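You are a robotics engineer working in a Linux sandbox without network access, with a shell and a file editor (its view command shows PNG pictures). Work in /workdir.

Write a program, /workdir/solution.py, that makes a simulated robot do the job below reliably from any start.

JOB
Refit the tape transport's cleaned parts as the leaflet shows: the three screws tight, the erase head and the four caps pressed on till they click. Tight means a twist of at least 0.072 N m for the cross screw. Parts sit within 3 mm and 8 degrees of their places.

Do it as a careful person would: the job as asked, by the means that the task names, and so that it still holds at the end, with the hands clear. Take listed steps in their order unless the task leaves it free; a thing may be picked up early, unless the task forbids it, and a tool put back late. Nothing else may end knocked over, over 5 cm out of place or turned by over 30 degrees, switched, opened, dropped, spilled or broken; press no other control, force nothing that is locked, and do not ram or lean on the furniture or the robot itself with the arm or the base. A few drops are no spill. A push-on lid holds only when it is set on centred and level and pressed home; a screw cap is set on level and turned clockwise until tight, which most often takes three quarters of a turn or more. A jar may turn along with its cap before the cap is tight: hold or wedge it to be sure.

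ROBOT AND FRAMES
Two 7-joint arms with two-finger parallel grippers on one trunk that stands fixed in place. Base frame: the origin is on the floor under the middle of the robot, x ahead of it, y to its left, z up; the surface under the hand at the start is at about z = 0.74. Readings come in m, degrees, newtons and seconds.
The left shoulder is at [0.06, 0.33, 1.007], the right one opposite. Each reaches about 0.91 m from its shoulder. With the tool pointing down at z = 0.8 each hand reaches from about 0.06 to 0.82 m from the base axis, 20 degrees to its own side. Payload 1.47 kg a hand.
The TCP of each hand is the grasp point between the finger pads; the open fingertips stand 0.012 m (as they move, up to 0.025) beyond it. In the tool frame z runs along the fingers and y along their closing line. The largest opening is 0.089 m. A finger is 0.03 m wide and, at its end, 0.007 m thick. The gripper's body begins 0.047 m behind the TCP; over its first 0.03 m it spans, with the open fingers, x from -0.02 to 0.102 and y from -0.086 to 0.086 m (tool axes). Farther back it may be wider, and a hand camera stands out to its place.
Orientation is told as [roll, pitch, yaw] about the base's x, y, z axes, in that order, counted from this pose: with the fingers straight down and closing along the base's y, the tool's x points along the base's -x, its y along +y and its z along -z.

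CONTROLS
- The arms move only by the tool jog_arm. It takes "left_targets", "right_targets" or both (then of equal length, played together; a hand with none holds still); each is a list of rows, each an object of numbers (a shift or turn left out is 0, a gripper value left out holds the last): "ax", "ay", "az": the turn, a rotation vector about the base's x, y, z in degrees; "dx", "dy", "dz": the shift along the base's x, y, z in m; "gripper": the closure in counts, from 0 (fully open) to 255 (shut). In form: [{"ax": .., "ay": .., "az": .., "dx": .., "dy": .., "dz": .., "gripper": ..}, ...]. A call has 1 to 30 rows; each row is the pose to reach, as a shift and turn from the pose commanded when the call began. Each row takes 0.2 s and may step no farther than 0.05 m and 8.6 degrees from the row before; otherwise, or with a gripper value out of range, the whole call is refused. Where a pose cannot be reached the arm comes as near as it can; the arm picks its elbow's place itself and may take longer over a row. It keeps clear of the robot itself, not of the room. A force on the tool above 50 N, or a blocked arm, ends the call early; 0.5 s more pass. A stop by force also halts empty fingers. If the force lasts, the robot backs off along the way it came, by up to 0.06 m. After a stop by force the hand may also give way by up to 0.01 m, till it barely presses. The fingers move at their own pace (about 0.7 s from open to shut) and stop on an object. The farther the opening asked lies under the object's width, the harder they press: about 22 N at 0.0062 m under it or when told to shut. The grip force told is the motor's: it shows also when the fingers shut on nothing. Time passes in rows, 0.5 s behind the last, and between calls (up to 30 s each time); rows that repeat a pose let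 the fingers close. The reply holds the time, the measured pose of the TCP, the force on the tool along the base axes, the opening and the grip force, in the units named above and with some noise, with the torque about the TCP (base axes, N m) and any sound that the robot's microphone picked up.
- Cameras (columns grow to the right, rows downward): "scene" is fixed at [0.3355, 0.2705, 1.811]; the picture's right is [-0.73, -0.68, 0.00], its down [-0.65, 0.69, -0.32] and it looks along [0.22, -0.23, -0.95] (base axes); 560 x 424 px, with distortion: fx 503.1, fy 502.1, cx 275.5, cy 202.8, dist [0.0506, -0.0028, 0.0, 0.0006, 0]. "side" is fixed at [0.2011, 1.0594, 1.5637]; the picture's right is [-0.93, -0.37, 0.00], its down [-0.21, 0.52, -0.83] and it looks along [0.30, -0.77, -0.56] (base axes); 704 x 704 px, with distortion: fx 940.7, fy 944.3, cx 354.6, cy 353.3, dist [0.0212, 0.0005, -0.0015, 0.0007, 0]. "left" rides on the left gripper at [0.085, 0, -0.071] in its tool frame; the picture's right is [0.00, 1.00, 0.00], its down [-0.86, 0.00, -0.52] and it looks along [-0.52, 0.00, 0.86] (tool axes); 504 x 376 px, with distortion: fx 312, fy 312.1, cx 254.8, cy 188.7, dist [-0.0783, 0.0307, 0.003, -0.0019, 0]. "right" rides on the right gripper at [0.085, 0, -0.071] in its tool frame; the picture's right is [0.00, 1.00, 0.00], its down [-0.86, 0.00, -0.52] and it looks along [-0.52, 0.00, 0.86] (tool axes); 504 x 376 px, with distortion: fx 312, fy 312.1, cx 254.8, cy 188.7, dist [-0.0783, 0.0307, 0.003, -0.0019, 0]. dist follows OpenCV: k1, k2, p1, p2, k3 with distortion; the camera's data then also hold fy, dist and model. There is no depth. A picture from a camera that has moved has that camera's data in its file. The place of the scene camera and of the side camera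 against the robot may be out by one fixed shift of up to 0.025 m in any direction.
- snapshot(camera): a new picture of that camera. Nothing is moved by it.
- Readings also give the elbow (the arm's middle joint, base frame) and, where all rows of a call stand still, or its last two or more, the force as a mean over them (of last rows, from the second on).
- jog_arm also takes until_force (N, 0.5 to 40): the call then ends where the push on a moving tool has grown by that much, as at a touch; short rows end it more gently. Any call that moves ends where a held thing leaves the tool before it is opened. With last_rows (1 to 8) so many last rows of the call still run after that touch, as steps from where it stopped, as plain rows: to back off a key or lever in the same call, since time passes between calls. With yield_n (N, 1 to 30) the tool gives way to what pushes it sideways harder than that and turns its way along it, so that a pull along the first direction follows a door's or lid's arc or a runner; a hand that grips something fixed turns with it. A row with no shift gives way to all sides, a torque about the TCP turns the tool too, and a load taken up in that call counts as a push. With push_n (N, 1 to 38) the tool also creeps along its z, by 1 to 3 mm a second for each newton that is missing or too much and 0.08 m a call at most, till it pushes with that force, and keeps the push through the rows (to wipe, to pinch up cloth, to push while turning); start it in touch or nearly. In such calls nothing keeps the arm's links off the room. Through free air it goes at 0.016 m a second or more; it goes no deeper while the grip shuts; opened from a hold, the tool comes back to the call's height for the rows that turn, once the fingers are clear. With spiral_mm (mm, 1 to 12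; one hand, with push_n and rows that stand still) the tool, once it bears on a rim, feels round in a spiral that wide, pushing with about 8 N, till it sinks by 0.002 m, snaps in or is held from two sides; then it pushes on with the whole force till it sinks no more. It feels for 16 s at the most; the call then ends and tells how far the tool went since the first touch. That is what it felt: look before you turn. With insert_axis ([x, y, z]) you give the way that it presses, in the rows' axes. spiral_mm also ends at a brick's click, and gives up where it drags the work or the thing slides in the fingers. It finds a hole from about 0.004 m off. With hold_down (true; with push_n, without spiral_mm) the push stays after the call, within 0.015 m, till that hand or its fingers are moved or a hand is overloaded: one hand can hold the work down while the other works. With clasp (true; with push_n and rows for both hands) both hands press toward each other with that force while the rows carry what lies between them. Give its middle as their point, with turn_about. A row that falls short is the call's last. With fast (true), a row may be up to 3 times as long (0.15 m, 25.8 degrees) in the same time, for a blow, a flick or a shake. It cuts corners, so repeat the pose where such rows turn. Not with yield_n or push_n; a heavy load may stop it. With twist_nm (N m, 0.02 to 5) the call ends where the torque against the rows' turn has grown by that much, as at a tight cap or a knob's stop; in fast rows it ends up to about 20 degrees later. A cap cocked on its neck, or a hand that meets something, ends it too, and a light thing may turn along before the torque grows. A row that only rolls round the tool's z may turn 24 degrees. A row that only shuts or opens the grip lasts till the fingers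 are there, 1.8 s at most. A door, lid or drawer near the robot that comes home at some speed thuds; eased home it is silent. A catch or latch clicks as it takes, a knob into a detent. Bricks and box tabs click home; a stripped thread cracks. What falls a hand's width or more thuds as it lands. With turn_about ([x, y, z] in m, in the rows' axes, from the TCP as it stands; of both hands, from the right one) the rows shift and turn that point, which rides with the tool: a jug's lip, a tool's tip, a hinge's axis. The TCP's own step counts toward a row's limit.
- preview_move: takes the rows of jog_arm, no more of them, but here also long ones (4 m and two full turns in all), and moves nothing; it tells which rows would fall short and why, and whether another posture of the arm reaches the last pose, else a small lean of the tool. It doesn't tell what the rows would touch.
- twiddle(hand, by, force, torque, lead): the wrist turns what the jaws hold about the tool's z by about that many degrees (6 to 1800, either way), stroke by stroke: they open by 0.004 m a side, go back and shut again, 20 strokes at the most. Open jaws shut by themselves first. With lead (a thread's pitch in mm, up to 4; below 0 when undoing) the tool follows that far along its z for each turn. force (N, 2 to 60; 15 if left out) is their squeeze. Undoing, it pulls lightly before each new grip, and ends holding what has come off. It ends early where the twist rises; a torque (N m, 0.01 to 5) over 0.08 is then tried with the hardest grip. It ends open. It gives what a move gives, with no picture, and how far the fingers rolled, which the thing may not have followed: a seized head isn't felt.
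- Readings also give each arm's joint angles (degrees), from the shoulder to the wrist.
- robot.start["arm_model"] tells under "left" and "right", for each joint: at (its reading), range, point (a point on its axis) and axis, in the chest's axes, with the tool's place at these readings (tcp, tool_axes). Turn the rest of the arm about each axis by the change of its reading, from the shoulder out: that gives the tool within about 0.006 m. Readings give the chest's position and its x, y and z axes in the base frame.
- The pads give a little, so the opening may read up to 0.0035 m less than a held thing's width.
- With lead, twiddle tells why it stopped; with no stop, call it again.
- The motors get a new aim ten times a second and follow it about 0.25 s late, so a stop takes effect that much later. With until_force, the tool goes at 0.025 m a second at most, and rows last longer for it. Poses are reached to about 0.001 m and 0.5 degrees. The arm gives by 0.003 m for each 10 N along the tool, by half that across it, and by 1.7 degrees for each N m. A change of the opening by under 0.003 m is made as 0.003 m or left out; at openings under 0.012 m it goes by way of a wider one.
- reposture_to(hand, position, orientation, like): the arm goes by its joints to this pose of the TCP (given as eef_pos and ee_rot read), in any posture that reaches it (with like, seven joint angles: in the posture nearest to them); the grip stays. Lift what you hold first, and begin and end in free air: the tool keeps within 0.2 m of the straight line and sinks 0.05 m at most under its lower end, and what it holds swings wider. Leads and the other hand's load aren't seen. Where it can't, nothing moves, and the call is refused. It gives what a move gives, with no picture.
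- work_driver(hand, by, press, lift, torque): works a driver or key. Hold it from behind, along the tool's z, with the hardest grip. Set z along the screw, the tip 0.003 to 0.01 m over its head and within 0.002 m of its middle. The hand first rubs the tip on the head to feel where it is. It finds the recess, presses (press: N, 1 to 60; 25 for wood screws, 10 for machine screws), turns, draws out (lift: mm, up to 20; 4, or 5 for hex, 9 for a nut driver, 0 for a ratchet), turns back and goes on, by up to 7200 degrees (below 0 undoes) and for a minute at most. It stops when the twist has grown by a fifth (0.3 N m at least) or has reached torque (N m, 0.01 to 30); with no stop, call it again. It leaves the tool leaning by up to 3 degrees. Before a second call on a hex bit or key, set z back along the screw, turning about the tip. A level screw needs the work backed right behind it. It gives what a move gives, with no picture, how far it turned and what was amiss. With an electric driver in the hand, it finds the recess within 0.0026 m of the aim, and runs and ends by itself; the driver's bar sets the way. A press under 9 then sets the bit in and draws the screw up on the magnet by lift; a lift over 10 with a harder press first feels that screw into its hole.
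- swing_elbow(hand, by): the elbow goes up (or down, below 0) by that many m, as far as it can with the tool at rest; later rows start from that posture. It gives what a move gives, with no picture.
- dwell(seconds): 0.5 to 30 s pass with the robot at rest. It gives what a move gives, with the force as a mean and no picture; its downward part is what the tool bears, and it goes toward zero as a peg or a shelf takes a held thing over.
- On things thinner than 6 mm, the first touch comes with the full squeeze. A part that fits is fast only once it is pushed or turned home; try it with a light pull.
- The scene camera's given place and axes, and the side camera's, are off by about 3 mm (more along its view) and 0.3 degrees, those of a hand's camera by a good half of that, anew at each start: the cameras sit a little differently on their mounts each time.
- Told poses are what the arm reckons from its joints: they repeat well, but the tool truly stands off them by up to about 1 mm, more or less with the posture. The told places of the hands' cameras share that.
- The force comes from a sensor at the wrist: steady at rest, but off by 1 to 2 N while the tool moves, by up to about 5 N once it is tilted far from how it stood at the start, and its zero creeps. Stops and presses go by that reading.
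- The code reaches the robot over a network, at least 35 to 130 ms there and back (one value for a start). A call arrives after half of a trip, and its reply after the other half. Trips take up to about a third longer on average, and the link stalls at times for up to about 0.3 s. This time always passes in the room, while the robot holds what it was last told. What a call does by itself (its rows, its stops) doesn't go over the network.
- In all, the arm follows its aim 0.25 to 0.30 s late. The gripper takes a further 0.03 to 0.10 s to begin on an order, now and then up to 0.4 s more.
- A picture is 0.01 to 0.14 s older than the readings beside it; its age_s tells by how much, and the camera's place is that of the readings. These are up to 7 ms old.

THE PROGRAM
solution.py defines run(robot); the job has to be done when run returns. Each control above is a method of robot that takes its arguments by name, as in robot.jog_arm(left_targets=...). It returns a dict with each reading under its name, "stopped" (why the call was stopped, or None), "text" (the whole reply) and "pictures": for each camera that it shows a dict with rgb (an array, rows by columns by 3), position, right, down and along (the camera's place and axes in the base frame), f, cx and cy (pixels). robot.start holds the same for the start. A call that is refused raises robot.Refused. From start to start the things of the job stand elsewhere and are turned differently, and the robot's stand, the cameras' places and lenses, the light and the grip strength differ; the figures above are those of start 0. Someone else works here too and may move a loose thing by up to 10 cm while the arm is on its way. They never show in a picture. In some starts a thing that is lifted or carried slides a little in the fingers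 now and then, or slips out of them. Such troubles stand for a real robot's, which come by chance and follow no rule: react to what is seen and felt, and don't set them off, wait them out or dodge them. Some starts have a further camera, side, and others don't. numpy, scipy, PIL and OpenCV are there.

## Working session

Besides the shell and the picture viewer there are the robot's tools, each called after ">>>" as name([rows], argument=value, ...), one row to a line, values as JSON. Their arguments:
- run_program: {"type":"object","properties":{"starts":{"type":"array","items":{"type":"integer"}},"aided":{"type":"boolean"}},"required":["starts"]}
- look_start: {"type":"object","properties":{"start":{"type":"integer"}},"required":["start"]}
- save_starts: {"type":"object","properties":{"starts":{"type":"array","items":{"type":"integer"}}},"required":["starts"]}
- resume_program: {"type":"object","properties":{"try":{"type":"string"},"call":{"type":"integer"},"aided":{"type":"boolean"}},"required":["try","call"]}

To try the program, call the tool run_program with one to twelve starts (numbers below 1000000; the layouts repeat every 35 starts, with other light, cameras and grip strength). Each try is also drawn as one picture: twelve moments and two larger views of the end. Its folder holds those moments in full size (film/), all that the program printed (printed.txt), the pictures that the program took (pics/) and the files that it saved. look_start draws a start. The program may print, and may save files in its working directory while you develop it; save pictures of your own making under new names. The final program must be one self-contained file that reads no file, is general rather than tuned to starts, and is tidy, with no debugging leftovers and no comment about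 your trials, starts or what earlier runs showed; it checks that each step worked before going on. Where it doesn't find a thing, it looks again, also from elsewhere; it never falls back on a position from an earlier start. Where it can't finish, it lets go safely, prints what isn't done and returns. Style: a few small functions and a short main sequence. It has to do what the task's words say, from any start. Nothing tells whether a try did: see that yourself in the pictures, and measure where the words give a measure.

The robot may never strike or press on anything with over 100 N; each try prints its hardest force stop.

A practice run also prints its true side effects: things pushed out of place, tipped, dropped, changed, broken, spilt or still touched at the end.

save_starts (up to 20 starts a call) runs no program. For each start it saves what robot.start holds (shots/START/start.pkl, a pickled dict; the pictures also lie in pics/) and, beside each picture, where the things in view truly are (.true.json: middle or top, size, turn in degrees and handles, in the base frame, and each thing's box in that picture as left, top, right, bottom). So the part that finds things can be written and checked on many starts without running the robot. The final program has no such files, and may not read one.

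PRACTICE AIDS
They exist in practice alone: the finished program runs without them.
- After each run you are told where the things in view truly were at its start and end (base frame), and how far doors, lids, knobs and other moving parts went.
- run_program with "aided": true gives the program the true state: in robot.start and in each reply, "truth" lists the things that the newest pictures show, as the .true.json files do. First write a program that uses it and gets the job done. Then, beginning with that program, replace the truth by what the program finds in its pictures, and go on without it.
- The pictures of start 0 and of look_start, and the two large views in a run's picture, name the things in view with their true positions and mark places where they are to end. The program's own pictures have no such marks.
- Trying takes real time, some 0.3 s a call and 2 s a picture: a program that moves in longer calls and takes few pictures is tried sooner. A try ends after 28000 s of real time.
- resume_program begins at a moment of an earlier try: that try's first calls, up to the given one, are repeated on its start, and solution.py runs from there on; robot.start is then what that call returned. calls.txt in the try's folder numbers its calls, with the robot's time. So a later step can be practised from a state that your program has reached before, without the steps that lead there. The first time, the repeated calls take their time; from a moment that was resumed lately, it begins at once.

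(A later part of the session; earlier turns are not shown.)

```bash
cd /workdir && cat src/27_bench.py src/30_arm.py
```

```text
# ---------------------------------------------------------------- the bench

TABLE_TOP, MAT_TOP, PLATE_TOP = 0.74, 0.7479, 0.7795


class Relief:
    """The heights of all that stands on the table, on a 1 mm grid."""
    CORNER, SIZE = np.array([0.15, -0.95]), (1000, 1800)

    def __init__(self, heights):
        self.heights = heights

    def cells(self, points):
        return np.clip(np.rint((points[..., :2] - self.CORNER) / MM).astype(np.int32), 0, np.array(self.SIZE, np.int32) - 1)

    def under(self, points):
        cells = self.cells(points)
        return self.heights[cells[..., 0], cells[..., 1]]

    def clearance(self, points):
        """How far the lowest of the points stays above it."""
        return (points[..., 2] - self.under(points)).min(-1)

    def widened(self, radius):
        disc = cv2.getStructuringElement(cv2.MORPH_ELLIPSE if abs(radius) < 10 else cv2.MORPH_RECT, (2 * abs(radius) + 1,) * 2)
        return Relief((cv2.dilate if radius > 0 else cv2.erode)(self.heights, disc))

    def plus(self, items):
        """The relief with more (shape, pose) standing on it."""
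        heights = self.heights.copy()
        faces = [corners for shape, pose in items for solid in placed(pose, shape.solids) for corners, _ in solid]
        for corners in faces:
            normal = unit(np.cross(corners[1] - corners[0], corners[2] - corners[1]))
            if normal[2] > 0.1:
                cells = self.cells(corners)
                low, high = cells.min(0), cells.max(0) + 1
                inside = cv2.fillConvexPoly(np.zeros(high - low, np.uint8), (cells - low)[:, ::-1].copy(), 1)
                x, y = np.ogrid[low[0]:high[0], low[1]:high[1]]
                face = (normal @ corners[0] - normal[:2] @ self.CORNER - (normal[0] * x + normal[1] * y) * MM) / normal[2]
                patch = heights[low[0]:high[0], low[1]:high[1]]
                np.maximum(patch, inside * np.minimum(face, corners[:, 2].max()), out=patch)
        return Relief(heights)


def ground_grid(step, height):
    """Points all over the table, at one height."""
    return np.stack(np.broadcast_arrays(*np.ogrid[0.22:0.96:step, -0.76:0.68:step], height), -1)


def find_mat(views):
    grid = ground_grid(0.004, MAT_TOP)
    votes = np.zeros(grid.shape[:2], np.float32)
    for view in views:
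        green = sample(tints(view), view.project(grid))[..., 0] < 0.1
        votes += view.shows(grid.reshape(-1, 3)).reshape(votes.shape) * np.where(green, 1, -1)
    cover = cv2.blur(votes, (215, 70), borderType=cv2.BORDER_CONSTANT)
    if cover.max() < 0.05:
        raise Trouble("the mat is not in sight")
    return fit_mat(shift(grid.reshape(-1, 3)[cover.argmax()]), views)


def fit_mat(guess, views):
    return fit(MAT, guess, views, leeway((8, 8, 0.05), (0.01, 0.01, 1)), (8, 5, 3, 2, 1.5, 1))[0]


class Bench:
    """What is known of the table: the mat and its holders, the chassis, the loose parts and the fitted ones."""

    def __init__(self, mat, arms=()):
        self.mat, self.arms, self.chassis, self.loose, self.fitted = mat, arms, None, [], {}
        self.hints, self.clicked, self.chance = {}, False, np.random.default_rng(0)
        table = Relief(np.full(Relief.SIZE, TABLE_TOP, np.float32))
        self.bare = table.plus([(MAT, mat), (HOLDERS, mat), (SURROUNDINGS, mat)])

    def assembly(self):
        """The chassis and the parts fitted to it, as (shape, pose)."""
        if self.chassis is None:
            return []
        return [(CHASSIS, self.chassis)] + [(part.shape, self.chassis @ part.pose) for part in self.fitted.values()]

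    def home(self, seat):
        """Where a part belongs."""
        if seat.base:
            return self.chassis @ self.fitted[seat.base].pose @ inverse(seat.base.pose) @ seat.pose
        return self.chassis @ seat.pose

    def missing(self, kind):
        return kind.count - sum(part.kind is kind for part in [*self.loose, *self.fitted.values()])

    def others(self, but=None):
        return [(thing.shape, thing.pose) for thing in self.loose if thing is not but]

    def relief(self, but=None):
        return self.bare.plus(self.assembly() + self.others(but))

    def evidence(self, view):
        """The colour odds of a view, blanked where it shows the hand, known things or no table."""
        size = view.image.shape[:2]
        pixels = np.indices(size).reshape(2, -1)[::-1].T
        floor = view.on_plane(pixels, TABLE_TOP)
        back = inverse(self.mat)
        eye, spots = apply(back, view.eye), apply(back, floor)
        blank = (spots[:, 0] < -0.405) | (spots[:, 1] > 0.6) | SURROUNDINGS.hides(eye, spots)
        on_plate, covers = np.zeros_like(blank), [(HOLDERS.solids, self.mat)]
        if self.chassis is not None:
            for height in np.linspace(MAT_TOP, PLATE_TOP, 4):
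                point = view.eye + (floor - view.eye) * (height - view.eye[2]) / (TABLE_TOP - view.eye[2])
                beyond = (abs(apply(inverse(self.chassis), point)[:, :2]) - [0.12, 0.085]).max(1)
                blank |= beyond < 0.002
            on_plate = beyond < -0.002
            covers += [(CHASSIS.solids[2:], self.chassis)] + [(shape.solids, pose) for shape, pose in self.assembly()[1:]]
        off_mat = np.uint8(~MAT.hides(eye, spots - 0.001 * Z))
        odds = colour_odds(view, off_mat.reshape(size), on_plate.reshape(size)) * (on_plate | ~blank).reshape(size)
        for solids, pose in covers + [(shape.solids, pose) for shape, pose in view.screens]:
            blank_out(odds, view, solids, pose)
        return odds


def blank_out(odds, view, solids, pose):
    cover = np.zeros(odds.shape[1:], np.uint8)
    for solid in solids:
        corners = apply(pose, np.vstack([solid[0][0], solid[1][0]]))
        if ((corners - view.eye) @ view.pose[:3, 2]).min() > 0.04:
            cv2.fillConvexPoly(cover, cv2.convexHull(np.int32(np.rint(view.project(corners)))), 1)
    odds[:, cv2.dilate(cover, np.ones((5, 5), np.uint8)) > 0] = 0


# ---------------------------------------------------------------- finding things

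def colour_merit(shape, poses, seen, most=2000):
    """For each pose, the log odds of the shape's colours summed over its skin in mm2, and the area in sight."""
    every = 1 + len(shape.skin_points) // most
    points, sizes = apply(poses, shape.skin_points[::every]), every * shape.skin_sizes[::every]
    normals = shape.skin_normals[::every] @ poses[:, :3, :3].transpose(0, 2, 1)
    colours = shape.skin_colours[::every] - 1 + len(TINTS) * (normals[..., 2] < 0.5)
    merit, area = 0, 1e-6
    for view, odds in seen:
        column, row = np.moveaxis(np.rint(view.project(points)).astype(int), -1, 0)
        inside = (column >= 0) & (column < odds.shape[2]) & (row >= 0) & (row < odds.shape[1])
        values = odds[colours, row * inside, column * inside] * inside
        facing = 1.5 * sizes * np.maximum(dot(normals, unit(view.eye - points)), 0) ** 2 * (values != 0)
        merit, area = merit + (facing * values).sum(1), area + facing.sum(1)
    return merit, area


def laid(shape, rest, places, ground):
    """Poses of a shape that rests on the ground at places given as x, y, yaw and two tilts."""
    poses = np.tile(np.eye(4), (len(places), 1, 1))
    poses[:, :3, :3] = Rotation.from_euler("zxy", places[:, 2:], degrees=True).as_matrix() @ rest[:3, :3]
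    poses[:, :2, 3] = places[:, :2] - (poses[:, :3, :3] @ shape.middle)[:, :2]
    poses[:, 2, 3] = -ground.clearance(apply(poses, shape.feet))
    return poses


def settle(shape, rest, spot, yaw, seen, ground, uneven):
    """The place near a spot where a shape lies low and best suits the colours seen."""
    chance = np.random.default_rng(0)
    spread = np.array([0.004 + shape.radius / 4] * 2 + [30] + [20 * uneven] * 2)
    places = np.array([[*spot[:2], yaw, 0, 0]] * 12)
    for _ in range(8 + 4 * uneven):
        places = np.vstack([places, np.repeat(places, 6, 0) + chance.normal(size=(72, 5)) * spread])
        poses = laid(shape, rest, places, ground)
        merit, area = colour_merit(shape, poses, seen, 280)
        unrest = np.hypot(*places[:, 3:].T) / 400 + apply(poses, shape.middle)[:, 2] / 0.02
        order = np.argsort(area.mean() * unrest - merit)[:12]
        places, spread = places[order], spread * (0.76 if uneven else 0.68)
    return places[:1] if merit[order[0]] > 0.3 * area[order[0]] else None


def recognise(kind, spot, seen, ground, thorough=False):
    """The likeliest way in which a part lies near a spot, or None if it is not there."""
    shape, big, best = kind.shape, bool(kind.shape.radius > 0.05), None
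    seen = [pair for pair in seen if pair[0].shows(spot[None], -10 - 100 * big)[0]]
    seen = sorted(seen, key=lambda pair: np.linalg.norm(pair[0].eye - spot))[:3 + 3 * big]
    if not seen:
        return None
    nearby = spot + np.random.default_rng(0).uniform(-1, 1, (300, 3)) * shape.radius
    uneven = bool(not big and np.ptp(ground.under(nearby)) > 0.002)
    for rest, yaw in ((rest, yaw) for rest in kind.rests + kind.leans * uneven for yaw in kind.yaws(rest, 90)):
        place = settle(shape, rest, spot, yaw, seen, ground, uneven)
        for tilted in range(0 if place is None else 1 + uneven):
            pose = laid(shape, rest, place * [1, 1, 1, tilted, tilted], ground)[0]
            slack = leeway((2, 2, 1.5), 8) if tilted else leeway((3, 3, 0.2), (0.1, 0.1, 10))
            guesses = around(pose, 5 if big else 2) if big or thorough else [pose]
            pose, agreement = best_fit(shape, guesses, [view for view, _ in seen], slack, (6, 4, 4) * big + (3, 2, 1.5, 1, 1))
            if tilted and np.ptp(ground.under(apply(pose, 1.2 * shape.feet - 0.2 * shape.middle))) < 0.002:
                continue
            merit, area = (value[0] for value in colour_merit(shape, pose[None], seen))
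            total = (merit + 6 * shape.gap / MM * (agreement - 0.25).sum()) / len(seen) * (0.93 if tilted else 1)
            if agreement.mean() > 0.24 and merit > 0.5 * area and total > (best.merit if best else 0.17 * shape.skin_sizes.sum()):
                best = Thing(kind, kind.levelled(pose), total)
                best.note = agreement.mean(), merit / area, not tilted  # dev
    return best


def hot_spots(kind, seen, ground, count):
    """Where the main colour of a part shows most."""
    shape, grid = kind.shape, ground_grid(0.002, 0.0)
    grid[..., 2] = np.minimum(ground.under(grid), PLATE_TOP) + (0.032 if kind is TRANSPORT else min(shape.radius / 2, 0.01))
    colour = np.bincount(shape.skin_colours - 1, shape.skin_sizes * np.maximum(shape.skin_normals @ kind.rests[0][2, :3], 0)).argmax()
    total, looks = np.zeros((2, *grid.shape[:2]), np.float32)
    for view, odds in seen:
        columns, rows = np.float32(view.project(grid)).transpose(2, 0, 1)
        values = cv2.remap(odds[colour::len(TINTS)].max(0), columns, rows, cv2.INTER_NEAREST)
        total, looks = total + np.maximum(values, -1), looks + (values != 0)
    heat = cv2.GaussianBlur(total / np.maximum(looks, 1.5), (0, 0), min(shape.radius / 0.008, 8 + 20 * (kind is TRANSPORT)))
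    for _ in range(count):
        spot = grid.reshape(-1, 3)[heat.argmax()]
        if heat.max() < 0.1:
            return
        heat[np.linalg.norm(grid[..., :2] - spot[:2], axis=2) < 1.1 * shape.radius] = 0
        yield spot


def find_all(wanted, seen, ground):
    """Finds parts of the wanted kinds, the plainest first, and blanks them out of what was seen."""
    def support(thing):
        return colour_merit(thing.shape, thing.pose[None], seen)[0][0]

    candidates = [recognise(kind, spot, seen, ground) for kind in dict.fromkeys(wanted)
                  for spot in hot_spots(kind, seen, ground, 2 * wanted.count(kind) + 1)]
    found = []
    for thing, first in [(thing, support(thing)) for thing in sorted(filter(None, candidates), key=lambda thing: -thing.merit)]:
        if sum(other.kind is thing.kind for other in found) < wanted.count(thing.kind) and support(thing) > 0.6 * first > 0:
            found.append(thing)
            for view, odds in seen:
                blank_out(odds, view, thing.shape.solids, thing.pose)
    return found


def take_stock(bench, views):
    """Finds the chassis and all loose parts anew."""
    bench.chassis, bench.loose = None, []
    found = find_all([TRANSPORT], [(view, bench.evidence(view)) for view in views], bench.bare)
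    if not found:
        raise Trouble("the chassis is not in sight")
    bench.chassis = found[0].pose
    seen, ground = [(view, bench.evidence(view)) for view in views], bench.relief().widened(-1)
    for kinds in (LOOSE_KINDS[:-1], LOOSE_KINDS, LOOSE_KINDS):
        bench.loose += find_all([kind for kind in kinds for _ in range(bench.missing(kind))], seen, ground)
    bench.hints = {kind: list(hot_spots(kind, seen, ground, 3 + bench.missing(kind))) for kind in LOOSE_KINDS if bench.missing(kind)}


# ---------------------------------------------------------------- arms

DOWN = turn(Y, 180)
FULL = 0.0888


def facing(yaw, tilt=0):
    """The tool pointing down with its camera toward a compass direction; a tilt turns the camera's side up."""
    return turn(Z, yaw + 180) @ turn(Y, tilt) @ DOWN


def swing(a, b, axis):
    """Degrees from one direction to another about an axis."""
    return np.degrees(np.arctan2(dot(np.cross(a, b), axis), dot(a, b)))


def apart(a, b):
    """How far two poses differ: the shift, with the turn counted at 0.1 m from its axis."""
    return np.linalg.norm(difference(a, b) * [1, 1, 1, 0.1, 0.1, 0.1])


def between(start, goal, step=0.045):
    """Evenly spaced poses after the start, up to the goal."""
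    way = difference(start, goal)
    count = int(np.ceil(max(np.linalg.norm(way[:3]) / step, np.degrees(np.linalg.norm(way[3:])) / 8, 1)))
    return [moved(start, way * (i + 1) / count) for i in range(count)]


def at_least(poses, height):
    """Poses lifted to a height, where they lie lower."""
    poses = poses.copy()
    poses[..., 2, 3] = np.maximum(poses[..., 2, 3], height)
    return poses


def row_of(numbers):
    return dict(zip(("dx", "dy", "dz", "ax", "ay", "az"), map(float, [*numbers[:3], *np.degrees(numbers[3:])])))


def body_points(opening):
    """Points all over the gripper's body, its camera and the wrist."""
    return np.vstack([points for shape in (palm(opening), WRIST) for points in (shape.edge_points, shape.skin_points)])


class Arm:
    """One arm with its hand and camera. What it holds is a Thing with a pose in the tool's frame."""

    def __init__(self, robot, side):
        self.robot, self.side, self.reply = robot, side, robot.start
        self.sign = 1 if side == "left" else -1
        shoulder = robot.start["arm_model"][side]["point"][0]
        self.shoulder = robot.start["chest position"] + np.dot(shoulder, robot.start["chest axes"])
        self.parking = at(550, 450 * self.sign, 1030) @ facing(0)
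        self.aim, self.mount = self.pose, CAMERA
        self.bench = self.other = self.held = None

    def read(self, name):
        return np.array(self.reply[f"{self.side}_{name}"])

    @property
    def pose(self):
        roll, pitch, yaw = self.read("ee_rot")
        return shift(self.read("eef_pos")) @ turn(Z, yaw) @ turn(Y, pitch) @ turn(X, roll) @ DOWN

    @property
    def width(self):
        return round(float(self.read("width")), 4)

    def bearing(self, point):
        return swing(X, (point - self.shoulder) * [1, 1, 0], Z)

    def joints(self, poses):
        """Joint angles that give tool poses with the elbow straight up, and how far the arm is stretched."""
        upper, lower, z = 0.2977, 0.3512, poses[..., :3, 2]
        hub = poses[..., :3, 3] - 0.2468 * z - self.shoulder
        forearm = unit(hub * [1, 1, 0])
        for _ in range(8):
            lever = unit(forearm - z * dot(forearm, z)[..., None])
            wrist = hub - 0.076 * lever
            out, span = unit(wrist * [1, 1, 0]), np.linalg.norm(wrist, axis=-1)
            slope, excess = np.arccos(wrist[..., 2] / span), (upper ** 2 - lower ** 2) / span
            lift = slope - np.arccos(np.clip((span + excess) / (2 * upper), -1, 1)) - 0.1773
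            dip = slope + np.arccos(np.clip((span - excess) / (2 * lower), -1, 1)) + 0.2225
            forearm = out * np.sin(dip)[..., None] + Z * np.cos(dip)[..., None]
        angles = [swing(X, out, Z), np.degrees(lift), 0 * lift, np.degrees(dip - lift),
                  swing(np.cross(Z, out), np.cross(lever, z), forearm), angle(forearm, z), swing(lever, poses[..., :3, 0], z)]
        return np.stack(angles, -1) * np.where(np.arange(7) % 2, 1, -self.sign), span

    def effort(self, poses, margin=0):
        """A cost for each tool pose; endless at full stretch, by the other arm, or with a straight or wound-up wrist."""
        angles, span = self.joints(poses)
        _, _, _, _, twist, bend, roll = np.moveaxis(abs(angles), -1, 0)
        side = np.minimum(self.sign * poses[..., 1, 3], self.sign * (poses[..., 1, 3] - 0.25 * poses[..., 1, 2]))
        possible = ((span < 0.645 - 0.005 * margin) & (span > 0.25) & (twist < 140 - 30 * margin) & (bend > 12 + 6 * margin)
                    & (roll < 170 - 10 * margin) & (side > 0.02 * margin - 0.25))
        return np.where(possible, (span / 0.645) ** 20 + (twist / 90) ** 2 + (20 / (bend + 1)) ** 2 + (roll / 150) ** 2, np.inf)

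    def call(self, control, **arguments):
        self.reply = getattr(self.robot, control)(**arguments)
        if self.bench and any(sound in self.reply["text"].partition("heard:")[2] for sound in ("click", "snap")):
            self.bench.clicked = True
        return self.reply["stopped"]

    def jog(self, poses, opening=None, **options):
        """Moves through poses; gives why it stopped early, if it did."""
        grip = {} if opening is None else {"gripper": int(round(np.clip(255 * (1 - opening / FULL), 0, 255)))}
        for batch in (poses[first:first + 30] for first in range(0, len(poses), 30)):
            rows = [row_of(difference(self.aim, pose)) | grip for pose in batch]
            stopped = self.call("jog_arm", **{f"{self.side}_targets": rows}, **options)
            if not options and not stopped and apart(self.pose, batch[-1]) > 0.012:
                stopped = "it fell short"
            if stopped:
                way = unit(difference(self.aim, batch[-1])[:3])
                self.aim = shift(way * (way @ difference(self.aim, self.pose)[:3])) @ self.aim if options else self.pose
                return stopped
            self.aim = batch[-1]
        return None

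    def move(self, poses, opening=None):
        stopped = self.jog(poses, opening)
        if stopped and not self.reply["stopped"] and apart(self.pose, poses[-1]) < 0.03:
            stopped = self.jog(between(self.aim, poses[-1]) + [poses[-1]], opening)
        if stopped:
            raise Trouble(f"the {self.side} arm stopped: {stopped}")

    def go(self, goal, opening=None, step=0.02):
        """Goes straight through free air and comes to rest at the goal."""
        self.move(between(self.aim, goal, step) + [goal] * 2, opening)
        for waited in (False, True, True):
            if apart(self.pose, goal) > 0.002:
                self.aim = self.pose if waited else self.aim
                self.move(between(self.aim, goal) + [goal] * 2)

    def touch(self, goal, force, step=0.001):
        """Goes straight toward the goal till it meets that force; tells whether it did."""
        return bool(self.jog(between(self.aim, goal, step) + [goal], until_force=force))

    def grip(self, opening):
        """Sets the fingers, after taking off any load under which the arm has given way."""
        if apart(self.pose, self.aim) > 0.002:
            self.move([self.pose] * 2)
        self.move([self.aim] * 2, opening)

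    def align(self, goal, point=np.zeros(3), tolerance=0.0004):
        """Comes down to a pose again and again, as each arrival errs anew, till a point on the tool is over its place."""
        errors = []
        for _ in range(7):
            self.move(between(self.aim, raised(goal, 3), 0.01) + [goal] * 2)
            errors.append((apply(self.pose, point) - apply(goal, point)) * [1, 1, 0])
            if np.linalg.norm(errors[-1]) < tolerance:
                return
            if len(errors) % 2 == 0:
                self.aim = shift(0.6 * np.mean(errors[-2:], axis=0)) @ self.aim

    def sweep(self, start, goal, winding):
        """Poses from one to another that tilt and roll the tool evenly, with so many extra turns."""
        ends = []
        for pose in (start, goal):
            tilt, bearing = Rotation.align_vectors([pose[:3, 2]], [-Z])[0], self.bearing(pose[:3, 3])
            roll = (swing(X, tilt.inv().apply(pose[:3, 0]), Z) - bearing + 180) % 360 - 180
            ends.append(np.r_[pose[:3, 3], tilt.as_rotvec(degrees=True), bearing + roll + 360 * winding * len(ends)])
        way = ends[1] - ends[0]
        count = int(np.ceil(max(np.linalg.norm(way[:3]) / 0.045, (np.linalg.norm(way[3:6]) + abs(way[6])) / 8, 1)))
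        return [shift(step[:3]) @ turn(step[3:6], 1) @ facing(step[6]) for step in np.linspace(*ends, count + 1)[1:]]

    def route(self, goal, opening):
        """Poses that lead up, across and down to a goal, clear of all that stands on the table."""
        ground, points = self.bench.relief().widened(10), [fingers(opening).feet, body_points(opening)]
        points = np.vstack(points + ([apply(self.held.pose, self.held.shape.feet)] if self.held else []))
        for detour, level, winding in itertools.product((0, 1), np.arange(0.8, 1.1, 0.025), (0, 1, -1)):
            start, end = at_least(self.aim, level), at_least(goal, level)
            middle = shift([0.52, (start[1, 3] + end[1, 3]) / 2, max(level, 0.9)]) @ facing(0)
            across = self.sweep(start, middle, 0) + self.sweep(middle, end, winding) if detour else self.sweep(start, end, winding)
            poses = np.array([start] + across)
            smooth = abs(np.diff(self.joints(poses)[0], axis=0)).max() < 30 and np.isfinite(self.effort(poses[1:])).all()
            if smooth and ground.clearance(apply(poses, points)).min() > 0.012:
                up = between(self.aim, start, 0.03) + [start] if start[2, 3] > self.aim[2, 3] else []
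                return up + across + [end] * bool(end[2, 3] > goal[2, 3])
        raise Trouble(f"the {self.side} arm has no free way")

    def travel(self, goal, opening=None):
        """Goes to a pose anywhere over the table, once the other arm is out of the way."""
        if not self.other.held and goal is not self.parking:
            self.other.park()
        self.move(self.route(goal, max(self.width, opening or 0)), opening)
        self.go(goal, step=0.03)

    def park(self):
        if apart(self.aim, self.parking) > 0.02:
            self.travel(self.parking)
            if abs(self.read("joint angles")[2]) > 30:
                self.reposture(self.parking)

    def reposture(self, goal):
        """Goes to a pose by the joints, ending with the elbow straight up."""
        orientation = Rotation.from_matrix((goal @ DOWN)[:3, :3]).as_euler("xyz", degrees=True)
        stopped = self.call("reposture_to", hand=self.side, position=goal[:3, 3].tolist(),
                            orientation=orientation.tolist(), like=self.joints(goal)[0].tolist())
        self.aim = self.pose if stopped else goal

    def look(self):
        """A view through the hand's camera; the arm is to be at rest."""
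        picture = self.robot.snapshot(camera=self.side)["pictures"][self.side]
        return View(picture, self.pose @ self.mount, [(fingers(self.width), self.pose), (palm(FULL), self.pose)])

    def calibrate(self):
        """Measures how the camera sits on the hand, by the open fingers in its picture; gives that view."""
        view = self.look()
        view.screens, screens = [], view.screens
        steps = itertools.product((0, -2.5, 2.5), (0, -2.5, 2.5), (0, -3, 3, -6, 6))
        guesses = [shift(view.pose[:3, :3] @ step * MM) @ self.pose for step in steps]
        hand, agreement = best_fit(fingers(self.width), guesses, [view], leeway(3, 0.2), (4, 3, 2, 1.5, 1, 1, 1), 1)
        if agreement.mean() < 0.25:
            raise Trouble(f"the {self.side} camera does not show the fingers")
        self.mount = inverse(hand) @ view.pose
        view.pose, view.screens = self.pose @ self.mount, screens
        return view
```

```bash
cd /workdir && cat src/40_plan.py src/50_skills.py
```

```text
# ---------------------------------------------------------------- choosing how to hold and carry

OPEN_BY, RELEASE_BY = 0.009, 0.005


class Room:
    """Tells how well a hand fits in among the things on the table."""

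    def __init__(self, bench, but=None):
        self.arms, self.relief = bench.arms, bench.relief(but)
        self.snug, self.ample, self.wide = (self.relief.widened(radius) for radius in (1, 3, 9))

    def crowding(self, tools, openings):
        """A cost for how near the hand comes to things; endless where it would touch them."""
        jaws = np.vstack([fingers(opening).edge_points for opening in openings])
        jaws = apply(np.float32(tools), np.float32(jaws[jaws[:, 2] > jaws[:, 2].max() - 0.03][::3]))
        cost = np.where(self.relief.clearance(jaws) < -0.0005, np.inf, 0)
        left = np.isfinite(cost)
        jaws, body = jaws[left], apply(np.float32(tools[left]), np.float32(body_points(max(openings))))
        cost[left] = (np.where(self.snug.clearance(body) < 0.001, np.inf, 0) + 3 * (self.wide.clearance(body) < 0.003)
                      + 8 * (self.ample.clearance(body) < 0.001) + 8 * (self.snug.clearance(jaws) < -0.0005)
                      + np.clip(0.5 - self.ample.clearance(jaws) / 0.002, 0, 2))
        return cost

    def strain(self, tools, *openings):
        """For each arm, a cost for each tool pose with the fingers at these openings; endless where it cannot be taken."""
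        size, tools = tools.shape[:-2], tools.reshape(-1, 4, 4)
        tilt, skew = angle(tools[:, :3, 2], -Z), abs(angle(tools[:, :3, 1], Z) - 90)
        cost, left = np.full((2, len(tools)), np.inf), (tilt < 68) & (skew < 25)
        for row, arm in zip(cost, self.arms):
            row[left] = (arm.effort(tools[left], 1) + arm.effort(at_least(tools[left], 0.865), 1)) / 2
        left = np.flatnonzero(np.isfinite(cost).any(0))
        for batch in np.array_split(left, 1 + len(left) // 500):
            cost[:, batch] += (tilt[batch] / 45) ** 2 + (skew[batch] / 10) ** 2 + self.crowding(tools[batch], openings)
        return cost.reshape(2, *size)

    def holding(self, kind, pose, spare):
        """The cost of holding a part at a pose and opening the fingers by so much: by arm, turn and grip."""
        grips, widths, _ = kind.grips
        tools = (pose @ kind.turns)[:, None] @ inverse(grips)
        cost = np.empty((2, *tools.shape[:2]))
        for width in np.unique(widths):
            cost[..., widths == width] = self.strain(tools[:, widths == width], width, width + spare)
        return cost

    def resting_places(self, kind, near, rests=(), taken=()):
        """Poses in which a part can be laid down on free ground: near a point, and where both arms reach."""
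        grid, ground = ground_grid(0.01, 0.0).reshape(-1, 3), self.relief.plus(taken)
        level = ground.widened(40).under(grid) - ground.widened(-25).under(grid) < 0.001
        grid = grid[level & (ground.under(grid) < MAT_TOP + MM) & (grid[:, 0] > 0.4) & (grid[:, 0] < 0.72)]
        anchors = near[:2], (0.5, 0), (0.55, 0.2), (0.55, -0.2)
        spots = np.unique([grid[np.linalg.norm(grid[:, :2] - anchor, axis=1).argmin(), :2] for anchor in anchors], axis=0)
        return [laid(kind.shape, rest, np.array([[*spot, yaw, 0, 0]]), ground)[0]
                for spot in spots for rest in rests or kind.rests for yaw in kind.yaws(rest, 60)]


def cheapest(cost, what):
    if not np.isfinite(cost.min()):
        raise OutOfReach(f"no hand can get at the {what}")
    return np.unravel_index(cost.argmin(), cost.shape)


Move = collections.namedtuple("Move", "arm tool held width opening stop turn")


def plan(bench, part, goals, whim):
    """The next move of a part toward a goal (a seat, or a pose on the table).

    It goes by way of other stops if one grip won't do, or if it leans on something and so cannot be taken exactly."""
    kind, room = part.kind, Room(bench, part)
    leaning = kind.leaning(part.pose) and bool(part.middle[2] < PLATE_TOP)
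    grips, widths, own = kind.grips
    own = own + whim * bench.chance.random(len(own))

    def holding(stop):
        if isinstance(stop, Seat):
            return room.holding(kind, raised(bench.home(stop), stop.drop), RELEASE_BY) + (stop not in goals[:1])
        return room.holding(kind, stop, OPEN_BY) + 4 * kind.leaning(stop)

    spares = OPEN_BY, OPEN_BY / 2
    starts = np.array([room.holding(kind, part.pose, spare) + 2 * i for i, spare in enumerate(spares)])
    start, stops, ends = starts.min((0, 2)), list(goals), [holding(goal) for goal in goals]
    if leaning or (start + np.min(ends, (0, 2)) + own).min() > 10:
        stops += room.resting_places(kind, part.middle, kind.rests + [part.pose] * leaning)
        stops += [seat for seat in SCREW_SEATS[1:] if kind is CROSS_SCREW and seat not in bench.fitted]
        ends += [holding(stop) for stop in stops[len(goals):]]
    least = np.min(ends, 2)
    legs = np.array([(one + least + own).min((1, 2)) + 3 for one in least])
    to_go = np.where(np.arange(len(stops)) < len(goals), 0, np.inf)
    for _ in range(2):
        to_go = np.minimum(to_go, (legs + to_go).min(1))
    if leaning:
        to_go = np.minimum(to_go + [8 * isinstance(stop, Seat) for stop in stops], 20)
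    stop, side, grip = cheapest(start + least + own + to_go[:, None, None], kind.name)
    spare, first_turn = cheapest(starts[:, side, :, grip], kind.name)
    return Move(bench.arms[side], part.pose @ kind.turns[first_turn] @ inverse(grips[grip]), Thing(kind, grips[grip]),
                widths[grip], widths[grip] + spares[spare], stops[stop], kind.turns[ends[stop][side, :, grip].argmin()])


def nose_down(point, opening):
    """Tool poses, upright and tilted, that have the fingers' lowest point at a given one."""
    return np.array([shift(point) @ at(0, 0, 3.9) @ facing(yaw, tilt) @ at(12 * np.sign(tilt), 0, 3.9 - fingertip(opening) / MM)
                     for tilt in (0, 15, 30, 45) for yaw in range(0, 360, 15)])


def change_of_hands(bench):
    """A cost for bringing in an arm that is parked."""
    return np.array([[float(apart(arm.aim, arm.parking) < 0.02)] for arm in bench.arms])


# ---------------------------------------------------------------- looking around

def set_up(robot):
    """Brings both arms to an easy posture, measures their cameras and finds the mat."""
    arms, views = (Arm(robot, "left"), Arm(robot, "right")), []
    for arm in arms:
        arm.reposture(at(560, 330 * arm.sign, 1030) @ facing(0))
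        arm.go(arm.aim, FULL)
        views.append(arm.calibrate())
        arm.go(arm.parking, step=0.045)
    bench = Bench(find_mat(views), arms)
    for arm, other in zip(arms, arms[::-1]):
        arm.bench, arm.other = bench, other
    return bench


def survey(bench):
    """Looks the whole table over, from slightly other places each time, and notes what lies where."""
    views, stray = [], bench.chance.uniform(-15, 15, 2)
    for arm in sorted(bench.arms, key=lambda arm: apart(arm.aim, arm.parking) < 0.02):
        for x, z, tilt, stations in ((-45, 182, 0, (400, 240, 80)), (80, 165, 22, (80, 240, 400))):
            for y in stations:
                pose = bench.mat @ at(x + stray[0], y * arm.sign + stray[1], z) @ facing(0, tilt)
                while not np.isfinite(arm.effort(pose, 1)):
                    pose = shift((arm.parking - pose)[:3, 3] * [0.05, 0.05, 0]) @ pose
                arm.travel(pose, FULL)
                views.append(arm.look())
    bench.mat = fit_mat(bench.mat, views)
    take_stock(bench, views)


def close_look(bench, spot, whim=0.5):
    """Two views of a spot from close by; the whim is how much chance has a say in their choice."""
    choices = np.array(list(itertools.product((0.145, 0.17, 0.2, 0.24), (20, 0, 38, 55), range(0, 360, 20))))
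    middles = np.array([shift(spot) @ facing(yaw, tilt) @ shift(-CAMERA[:3, 3] - distance * CAMERA[:3, 2])
                        for distance, tilt, yaw in choices])
    pairs, room = middles[:, None] @ np.array([at(0, -40, 0), at(0, 40, 0)]), Room(bench)
    rays = spot + unit(apply(pairs, CAMERA[:3, 3]) - spot)[:, :, None] * np.linspace(0.02, 0.07, 12)[:, None]
    cost = (room.strain(raised(pairs, -12), FULL).max(2) + change_of_hands(bench) + 3 * (room.relief.clearance(rays) < 0).sum(1)
            + choices[:, 0] / 0.02 + abs(choices[:, 1] - 20) / 15 + whim * bench.chance.random(len(choices))
            + [angle(middles[:, :3, 0], arm.aim[:3, 0]) / 90 for arm in bench.arms])
    side, best = cheapest(cost, "place to be looked at")
    arm, views = bench.arms[side], []
    for pose in sorted(pairs[best], key=lambda pose: apart(pose, arm.aim)):
        arm.travel(pose, FULL)
        views.append(arm.look())
    return views


def inspect(bench, kind, spot):
    """Looks closely for a part at a spot; what is seen replaces what was noted there."""
    seen = [(view, bench.evidence(view)) for view in close_look(bench, spot)]
    bench.loose = [thing for thing in bench.loose if thing.kind is not kind or np.linalg.norm(thing.middle - spot) > 0.006]
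    for (view, odds), (shape, pose) in itertools.product(seen, bench.others()):
        blank_out(odds, view, shape.solids, pose)
    part = recognise(kind, spot, seen, bench.relief().widened(-1), True)
    bench.loose += [part] if part else []
    return part


def locate(bench, kind):
    """A loose part of a kind, seen from close by just now."""
    for _ in range(3):
        for spot in bench.chance.permutation([thing.middle for thing in bench.loose if thing.kind is kind]):
            if part := inspect(bench, kind, spot):
                return part
        while bench.hints.get(kind):
            if part := inspect(bench, kind, bench.hints[kind].pop(0)):
                return part
        survey(bench)
    raise Trouble(f"no {kind.name} is to be seen")


def sight_chassis(bench, views, screens=(), base=None):
    """Corrects the place of the chassis, and of one part on it, by views in which more things stand in the way."""
    for view in views:
        view.screens += list(screens)
    plain = [copy.copy(view) for view in views]
    for view in plain:
        view.screens = view.screens + bench.assembly()[1:]
    pose, agreement = best_fit(CHASSIS, around(bench.chassis, 2), plain, leeway((2, 2, 0.3), (0.05, 0.05, 1)), (4, 3, 2, 1.5, 1, 0.8))
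    if agreement.mean() < 0.25:
        raise Trouble("the chassis is not where it was")
    bench.chassis = pose
    if base:
        part = bench.fitted[base]
        part.pose = inverse(pose) @ fit(part.shape, pose @ part.pose, views, leeway((0.4, 0.4, 0.02), (0.02, 0.02, 2)), (2, 1.5, 1, 0.8))[0]


def sight_load(arm, view):
    """How the held part sits in the hand, as a view shows it; its distance from the camera is taken as known."""
    guess, closing = arm.pose @ arm.held.pose, arm.pose[:3, 1]
    ray, pivot = unit(apply(guess, arm.held.shape.middle) - view.eye), shift(apply(arm.pose, fingertip(arm.width) * Z * 0.8))
    axes = np.array([np.cross(closing, ray), closing, ray])
    guesses = around(guess, 2.5, axes[:1]) + [pivot @ turn(closing, pitch) @ inverse(pivot) @ guess for pitch in (-12, 12)]
    slack = leeway((1, 0.5, 0.06), 0, axes.T) + leeway(0, (0.5, 2, 1), arm.pose)
    pose, agreement = best_fit(arm.held.shape, guesses, [view], slack, (3, 2, 1.5, 1, 1, 0.8))
    if agreement.mean() < 0.2:
        raise Trouble(f"the {arm.held.kind.name} does not sit in the fingers as it was taken")
    return inverse(arm.pose) @ pose


# ---------------------------------------------------------------- handling

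ATTEMPTS, PUSHES = 7, (16, 26, 36)


def take(arm, held, width, name):
    """Shuts the fingers on a part of known width."""
    arm.grip(0)
    if not -0.0036 < arm.width - width < 0.0022:
        arm.grip(max(width, arm.width) + OPEN_BY)
        raise Trouble(f"the fingers did not find the {name}")
    arm.held = held


def let_go(arm):
    arm.held = None
    arm.grip(max(arm.width + RELEASE_BY, 0.013))


def lift(arm, millimetres):
    arm.move(between(arm.aim, raised(arm.aim, millimetres), 0.012))


def pick(part, arm, tool, held, width, opening):
    arm.travel(raised(tool, 36), opening)
    if not arm.touch(raised(tool, 4), 5, 0.004):
        arm.touch(raised(tool, -0.7), 3)
    error = (inverse(arm.pose) @ tool)[:3, 3]
    if np.linalg.norm(error) > 0.0025:
        raise Trouble(f"the fingers met something beside the {part.kind.name}")
    take(arm, Thing(part.kind, shift(error * [1, 0, 1]) @ held.pose), width, part.kind.name)
    arm.bench.loose.remove(part)
    lift(arm, 36)


def lay_down(arm, pose):
    """Sets the held part down at a pose."""
    tool, kind = pose @ inverse(arm.held.pose), arm.held.kind
    arm.travel(raised(tool, 14))
    arm.touch(raised(tool, -3), 4, 0.002)
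    let_go(arm)
    arm.bench.loose.append(Thing(kind, kind.levelled(pose)))
    lift(arm, 30)


def feel_in(arm, tool, seat):
    """Lowers the held part onto its seat; where it lands on the rim, tries the likeliest place not yet tried."""
    foot, across, rim = arm.held.pose[:3, 3], unit(tool[:3, 1] * [1, 1, 0]), seat.entry
    places = arm.bench.chance.standard_t(5, (500, 2)) * MM @ [1.1 * np.cross(across, Z), 0.6 * across]
    neighbours = np.linalg.norm(places[:, None] - places, axis=2) < seat.play * MM
    odds, goal = np.ones(len(places)), tool
    for _ in range(14):
        arm.align(raised(goal, rim + 2.5), foot)
        mouth = raised(goal, seat.entry - 4)
        arm.jog(between(arm.aim, mouth, MM) + between(mouth, raised(goal, seat.drop - seat.force / 2), 2 * MM), until_force=seat.force)
        error = apply(arm.pose, foot) - apply(tool, foot)
        log("probe", error)  # dev
        if error[2] / MM < seat.entry - (3 if seat.clicks else min(seat.entry / 2, 6)):
            return
        rim = np.clip(error[2] / MM, rim, seat.entry + 6)
        odds[np.linalg.norm((places - error)[:, :2], axis=1) < seat.play * MM] *= 0.2
        goal = shift(places[(neighbours @ odds).argmax()]) @ tool
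    raise Trouble(f"the {seat.name} does not go in")


def push_home(arm):
    """Pushes straight down, harder and harder, till a click is heard. The arm gives outward, so it aims a little inward."""
    lever = arm.pose[:3, 3] - arm.shoulder
    way = lever * [1, 1, 0] * lever[2] / dot(lever[:2], lever[:2]) - Z
    for force in PUSHES:
        if not arm.bench.clicked:
            arm.touch(shift(way * (force + 14) * MM) @ arm.aim, force, 0.002)


def insert(arm, seat, symmetry):
    """Puts the held part over its post or into its hole."""
    bench = arm.bench
    for _ in range(2):
        arm.travel(raised(bench.home(seat) @ symmetry @ inverse(arm.held.pose), seat.entry + 9))
        view, before = arm.look(), arm.held.pose
        arm.held.pose = sight_load(arm, view)
        sight_chassis(bench, [view], [(arm.held.shape, arm.pose @ arm.held.pose)], seat.base)
        if apart(arm.held.pose, before) < 0.005:
            break
    bench.clicked = False
    feel_in(arm, bench.home(seat) @ symmetry @ inverse(arm.held.pose), seat)
    swivel = (bench.chassis @ seat.pose - bench.home(seat))[:3, 3] * [1, 1, 0]
    if np.linalg.norm(swivel) > 0.0009:
        arm.touch(shift(swivel + 0.6 * MM * unit(swivel)) @ arm.aim, 4)
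    if seat.clicks:
        push_home(arm)
    let_go(arm)
    lift(arm, 24)


def press(bench, seat):
    """Presses on a part with the shut fingers."""
    tools = nose_down(apply(bench.home(seat), seat.kind.shape.corners[:, 2].max() * Z), 0)
    turning = [angle(tools[:, :3, 0], arm.aim[:3, 0]) / 90 for arm in bench.arms]
    side, best = cheapest(Room(bench).strain(raised(tools, -1), 0) + change_of_hands(bench) + turning, seat.name)
    arm, tool = bench.arms[side], tools[best]
    arm.travel(raised(tool, seat.entry + 8))
    arm.grip(0)
    arm.touch(tool, 5, 0.002)
    push_home(arm)
    arm.go(raised(tool, 24), step=0.012)


def sight_seat(bench, seat):
    """The pose of the part that was put on a seat."""
    shape, play = seat.kind.shape, 2 if seat.base else 0.3
    for whim in (0.5, 5):
        views = close_look(bench, apply(bench.home(seat), shape.middle), whim)
        sight_chassis(bench, views, base=seat.base)
        for view in views:
            view.screens += [(part.shape, bench.chassis @ part.pose) for other, part in bench.fitted.items() if other is not seat]
        guesses = [raised(bench.home(seat), height) for height in np.arange(0, 1 if seat.base else seat.entry, 3)]
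        slack = leeway((0.6, 0.6, 0.6 if seat.base else 2), (play, play, 3))
        pose, agreement = best_fit(shape, guesses, views, slack, (3, 2, 1.5, 1, 1, 0.8)[bool(seat.base):])
        if agreement.mean() > 0.32:
            return pose
    raise Trouble(f"the {seat.name} is not on its seat")


def back_off(bench):
    """After a trouble: lifts the hands, and notes whether they have lost what they held."""
    for arm in bench.arms:
        if arm.aim[2, 3] < 0.87:
            arm.go(at_least(arm.aim, 0.87), step=0.012)
        if arm.width < 0.002:
            arm.held = None


def recover(bench):
    """After a trouble: backs off, and lays down what is held."""
    back_off(bench)
    for arm in bench.arms:
        if arm.held:
            room, kind = Room(bench), arm.held.kind
            places = room.resting_places(kind, arm.aim[:3, 3], kind.rests + [facing(0) @ arm.held.pose])
            poses = np.array(places)[:, None] @ kind.turns
            cost = room.strain(raised(poses @ inverse(arm.held.pose), 2), arm.width + RELEASE_BY)[bench.arms.index(arm)]
            lay_down(arm, poses[cheapest(cost + [[9 * kind.leaning(place)] for place in places], "table")])


def carry(bench, part, goals, whim):
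    """Makes one move of a part toward a goal; gives the stop that it came to."""
    move = plan(bench, part, goals, whim)
    pick(part, *move[:5])
    if isinstance(move.stop, Seat):
        insert(move.arm, move.stop, move.turn)
    else:
        lay_down(move.arm, move.stop @ move.turn)
    return move.stop


def set_aside(bench, part, taken):
    """Moves a loose part to free ground, clear of some more (shape, pose)."""
    if part := inspect(bench, part.kind, part.middle):
        carry(bench, part, Room(bench, part).resting_places(part.kind, part.middle, taken=taken), 0)


def make_room(bench, part):
    """Sets aside the nearest neighbour of a part that no hand can get at."""
    gaps = {other: np.linalg.norm(other.middle - part.middle) - other.shape.radius for other in bench.loose
            if other is not part and other.kind.holds}
    if gaps and min(gaps.values()) < 0.04:
        set_aside(bench, min(gaps, key=gaps.get), [(HEAD_DRUM.shape, shift(part.middle))])


def bring(bench, part, seat, whim):
    """Carries a part to its seat, changing grips on the way if need be; one that stands on its head is tipped over first."""
    kind = seat.kind
    for _ in range(5):
        goals = [seat]
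        if (part.pose @ kind.turns)[:, 2, 2].max() < -0.9:
            slants = [turn(Y, slant) @ turn(Z, yaw) for slant in (97.5, 112.5) for yaw in (0, 90)[:1 + (kind.fold < 3)]]
            goals = Room(bench, part).resting_places(kind, part.middle, slants)
        try:
            stop = carry(bench, part, goals, whim)
        except OutOfReach:
            make_room(bench, part)
            raise
        if stop is seat:
            return
        if isinstance(stop, Seat):
            bench.loose.append(part := Thing(kind, sight_seat(bench, stop)))
        else:
            part = inspect(bench, kind, bench.loose[-1].middle) or locate(bench, kind)
    raise Trouble(f"the {kind.name} cannot be turned the right way up")


def misfit(bench, seat, tolerance):
    """Checks a part that was put on its seat, pressing it till it clicks if it should; gives it back if it sits wrong."""
    bench.fitted[seat] = part = Thing(seat.kind, seat.pose)
    for tries_left in range(2 * seat.clicks, -1, -1):
        if seat.clicks and bench.clicked:
            return None
        pose = sight_seat(bench, seat)
        if tries_left:
            press(bench, seat)
    marks = part.shape.middle + np.outer([-0.017, 0.017] if seat.kind.fold < 3 else [0], X)
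    errors = (apply(pose, marks) - apply(bench.home(seat), marks)) / MM
    height, aside = errors[:, 2].mean(), np.hypot(*errors[:, :2].T).max()
    log("height", height, "aside", aside)  # dev
    if height < 1.8 and aside < (tolerance if seat.kind.fold < 3 else 2):
        part.pose = inverse(bench.chassis) @ raised(pose, -height)
        return None
    del bench.fitted[seat]
    bench.loose.append(Thing(seat.kind, seat.kind.levelled(pose)))
    return bench.loose[-1]


def refit(bench, seat):
    """Fits one part, with new tries where something goes wrong."""
    part, last = None, f"the {seat.name} sits askew"
    for attempt in range(ATTEMPTS):
        try:
            bring(bench, part or locate(bench, seat.kind), seat, attempt / 2)
            if not (part := misfit(bench, seat, 0.8 + 0.2 * attempt)):
                return
        except Trouble as trouble:
            bench.fitted.pop(seat, None)
            part, last = None, trouble
            recover(bench)
            if attempt % 2 or bench.missing(seat.kind):
                survey(bench)
    raise Trouble(last)
```

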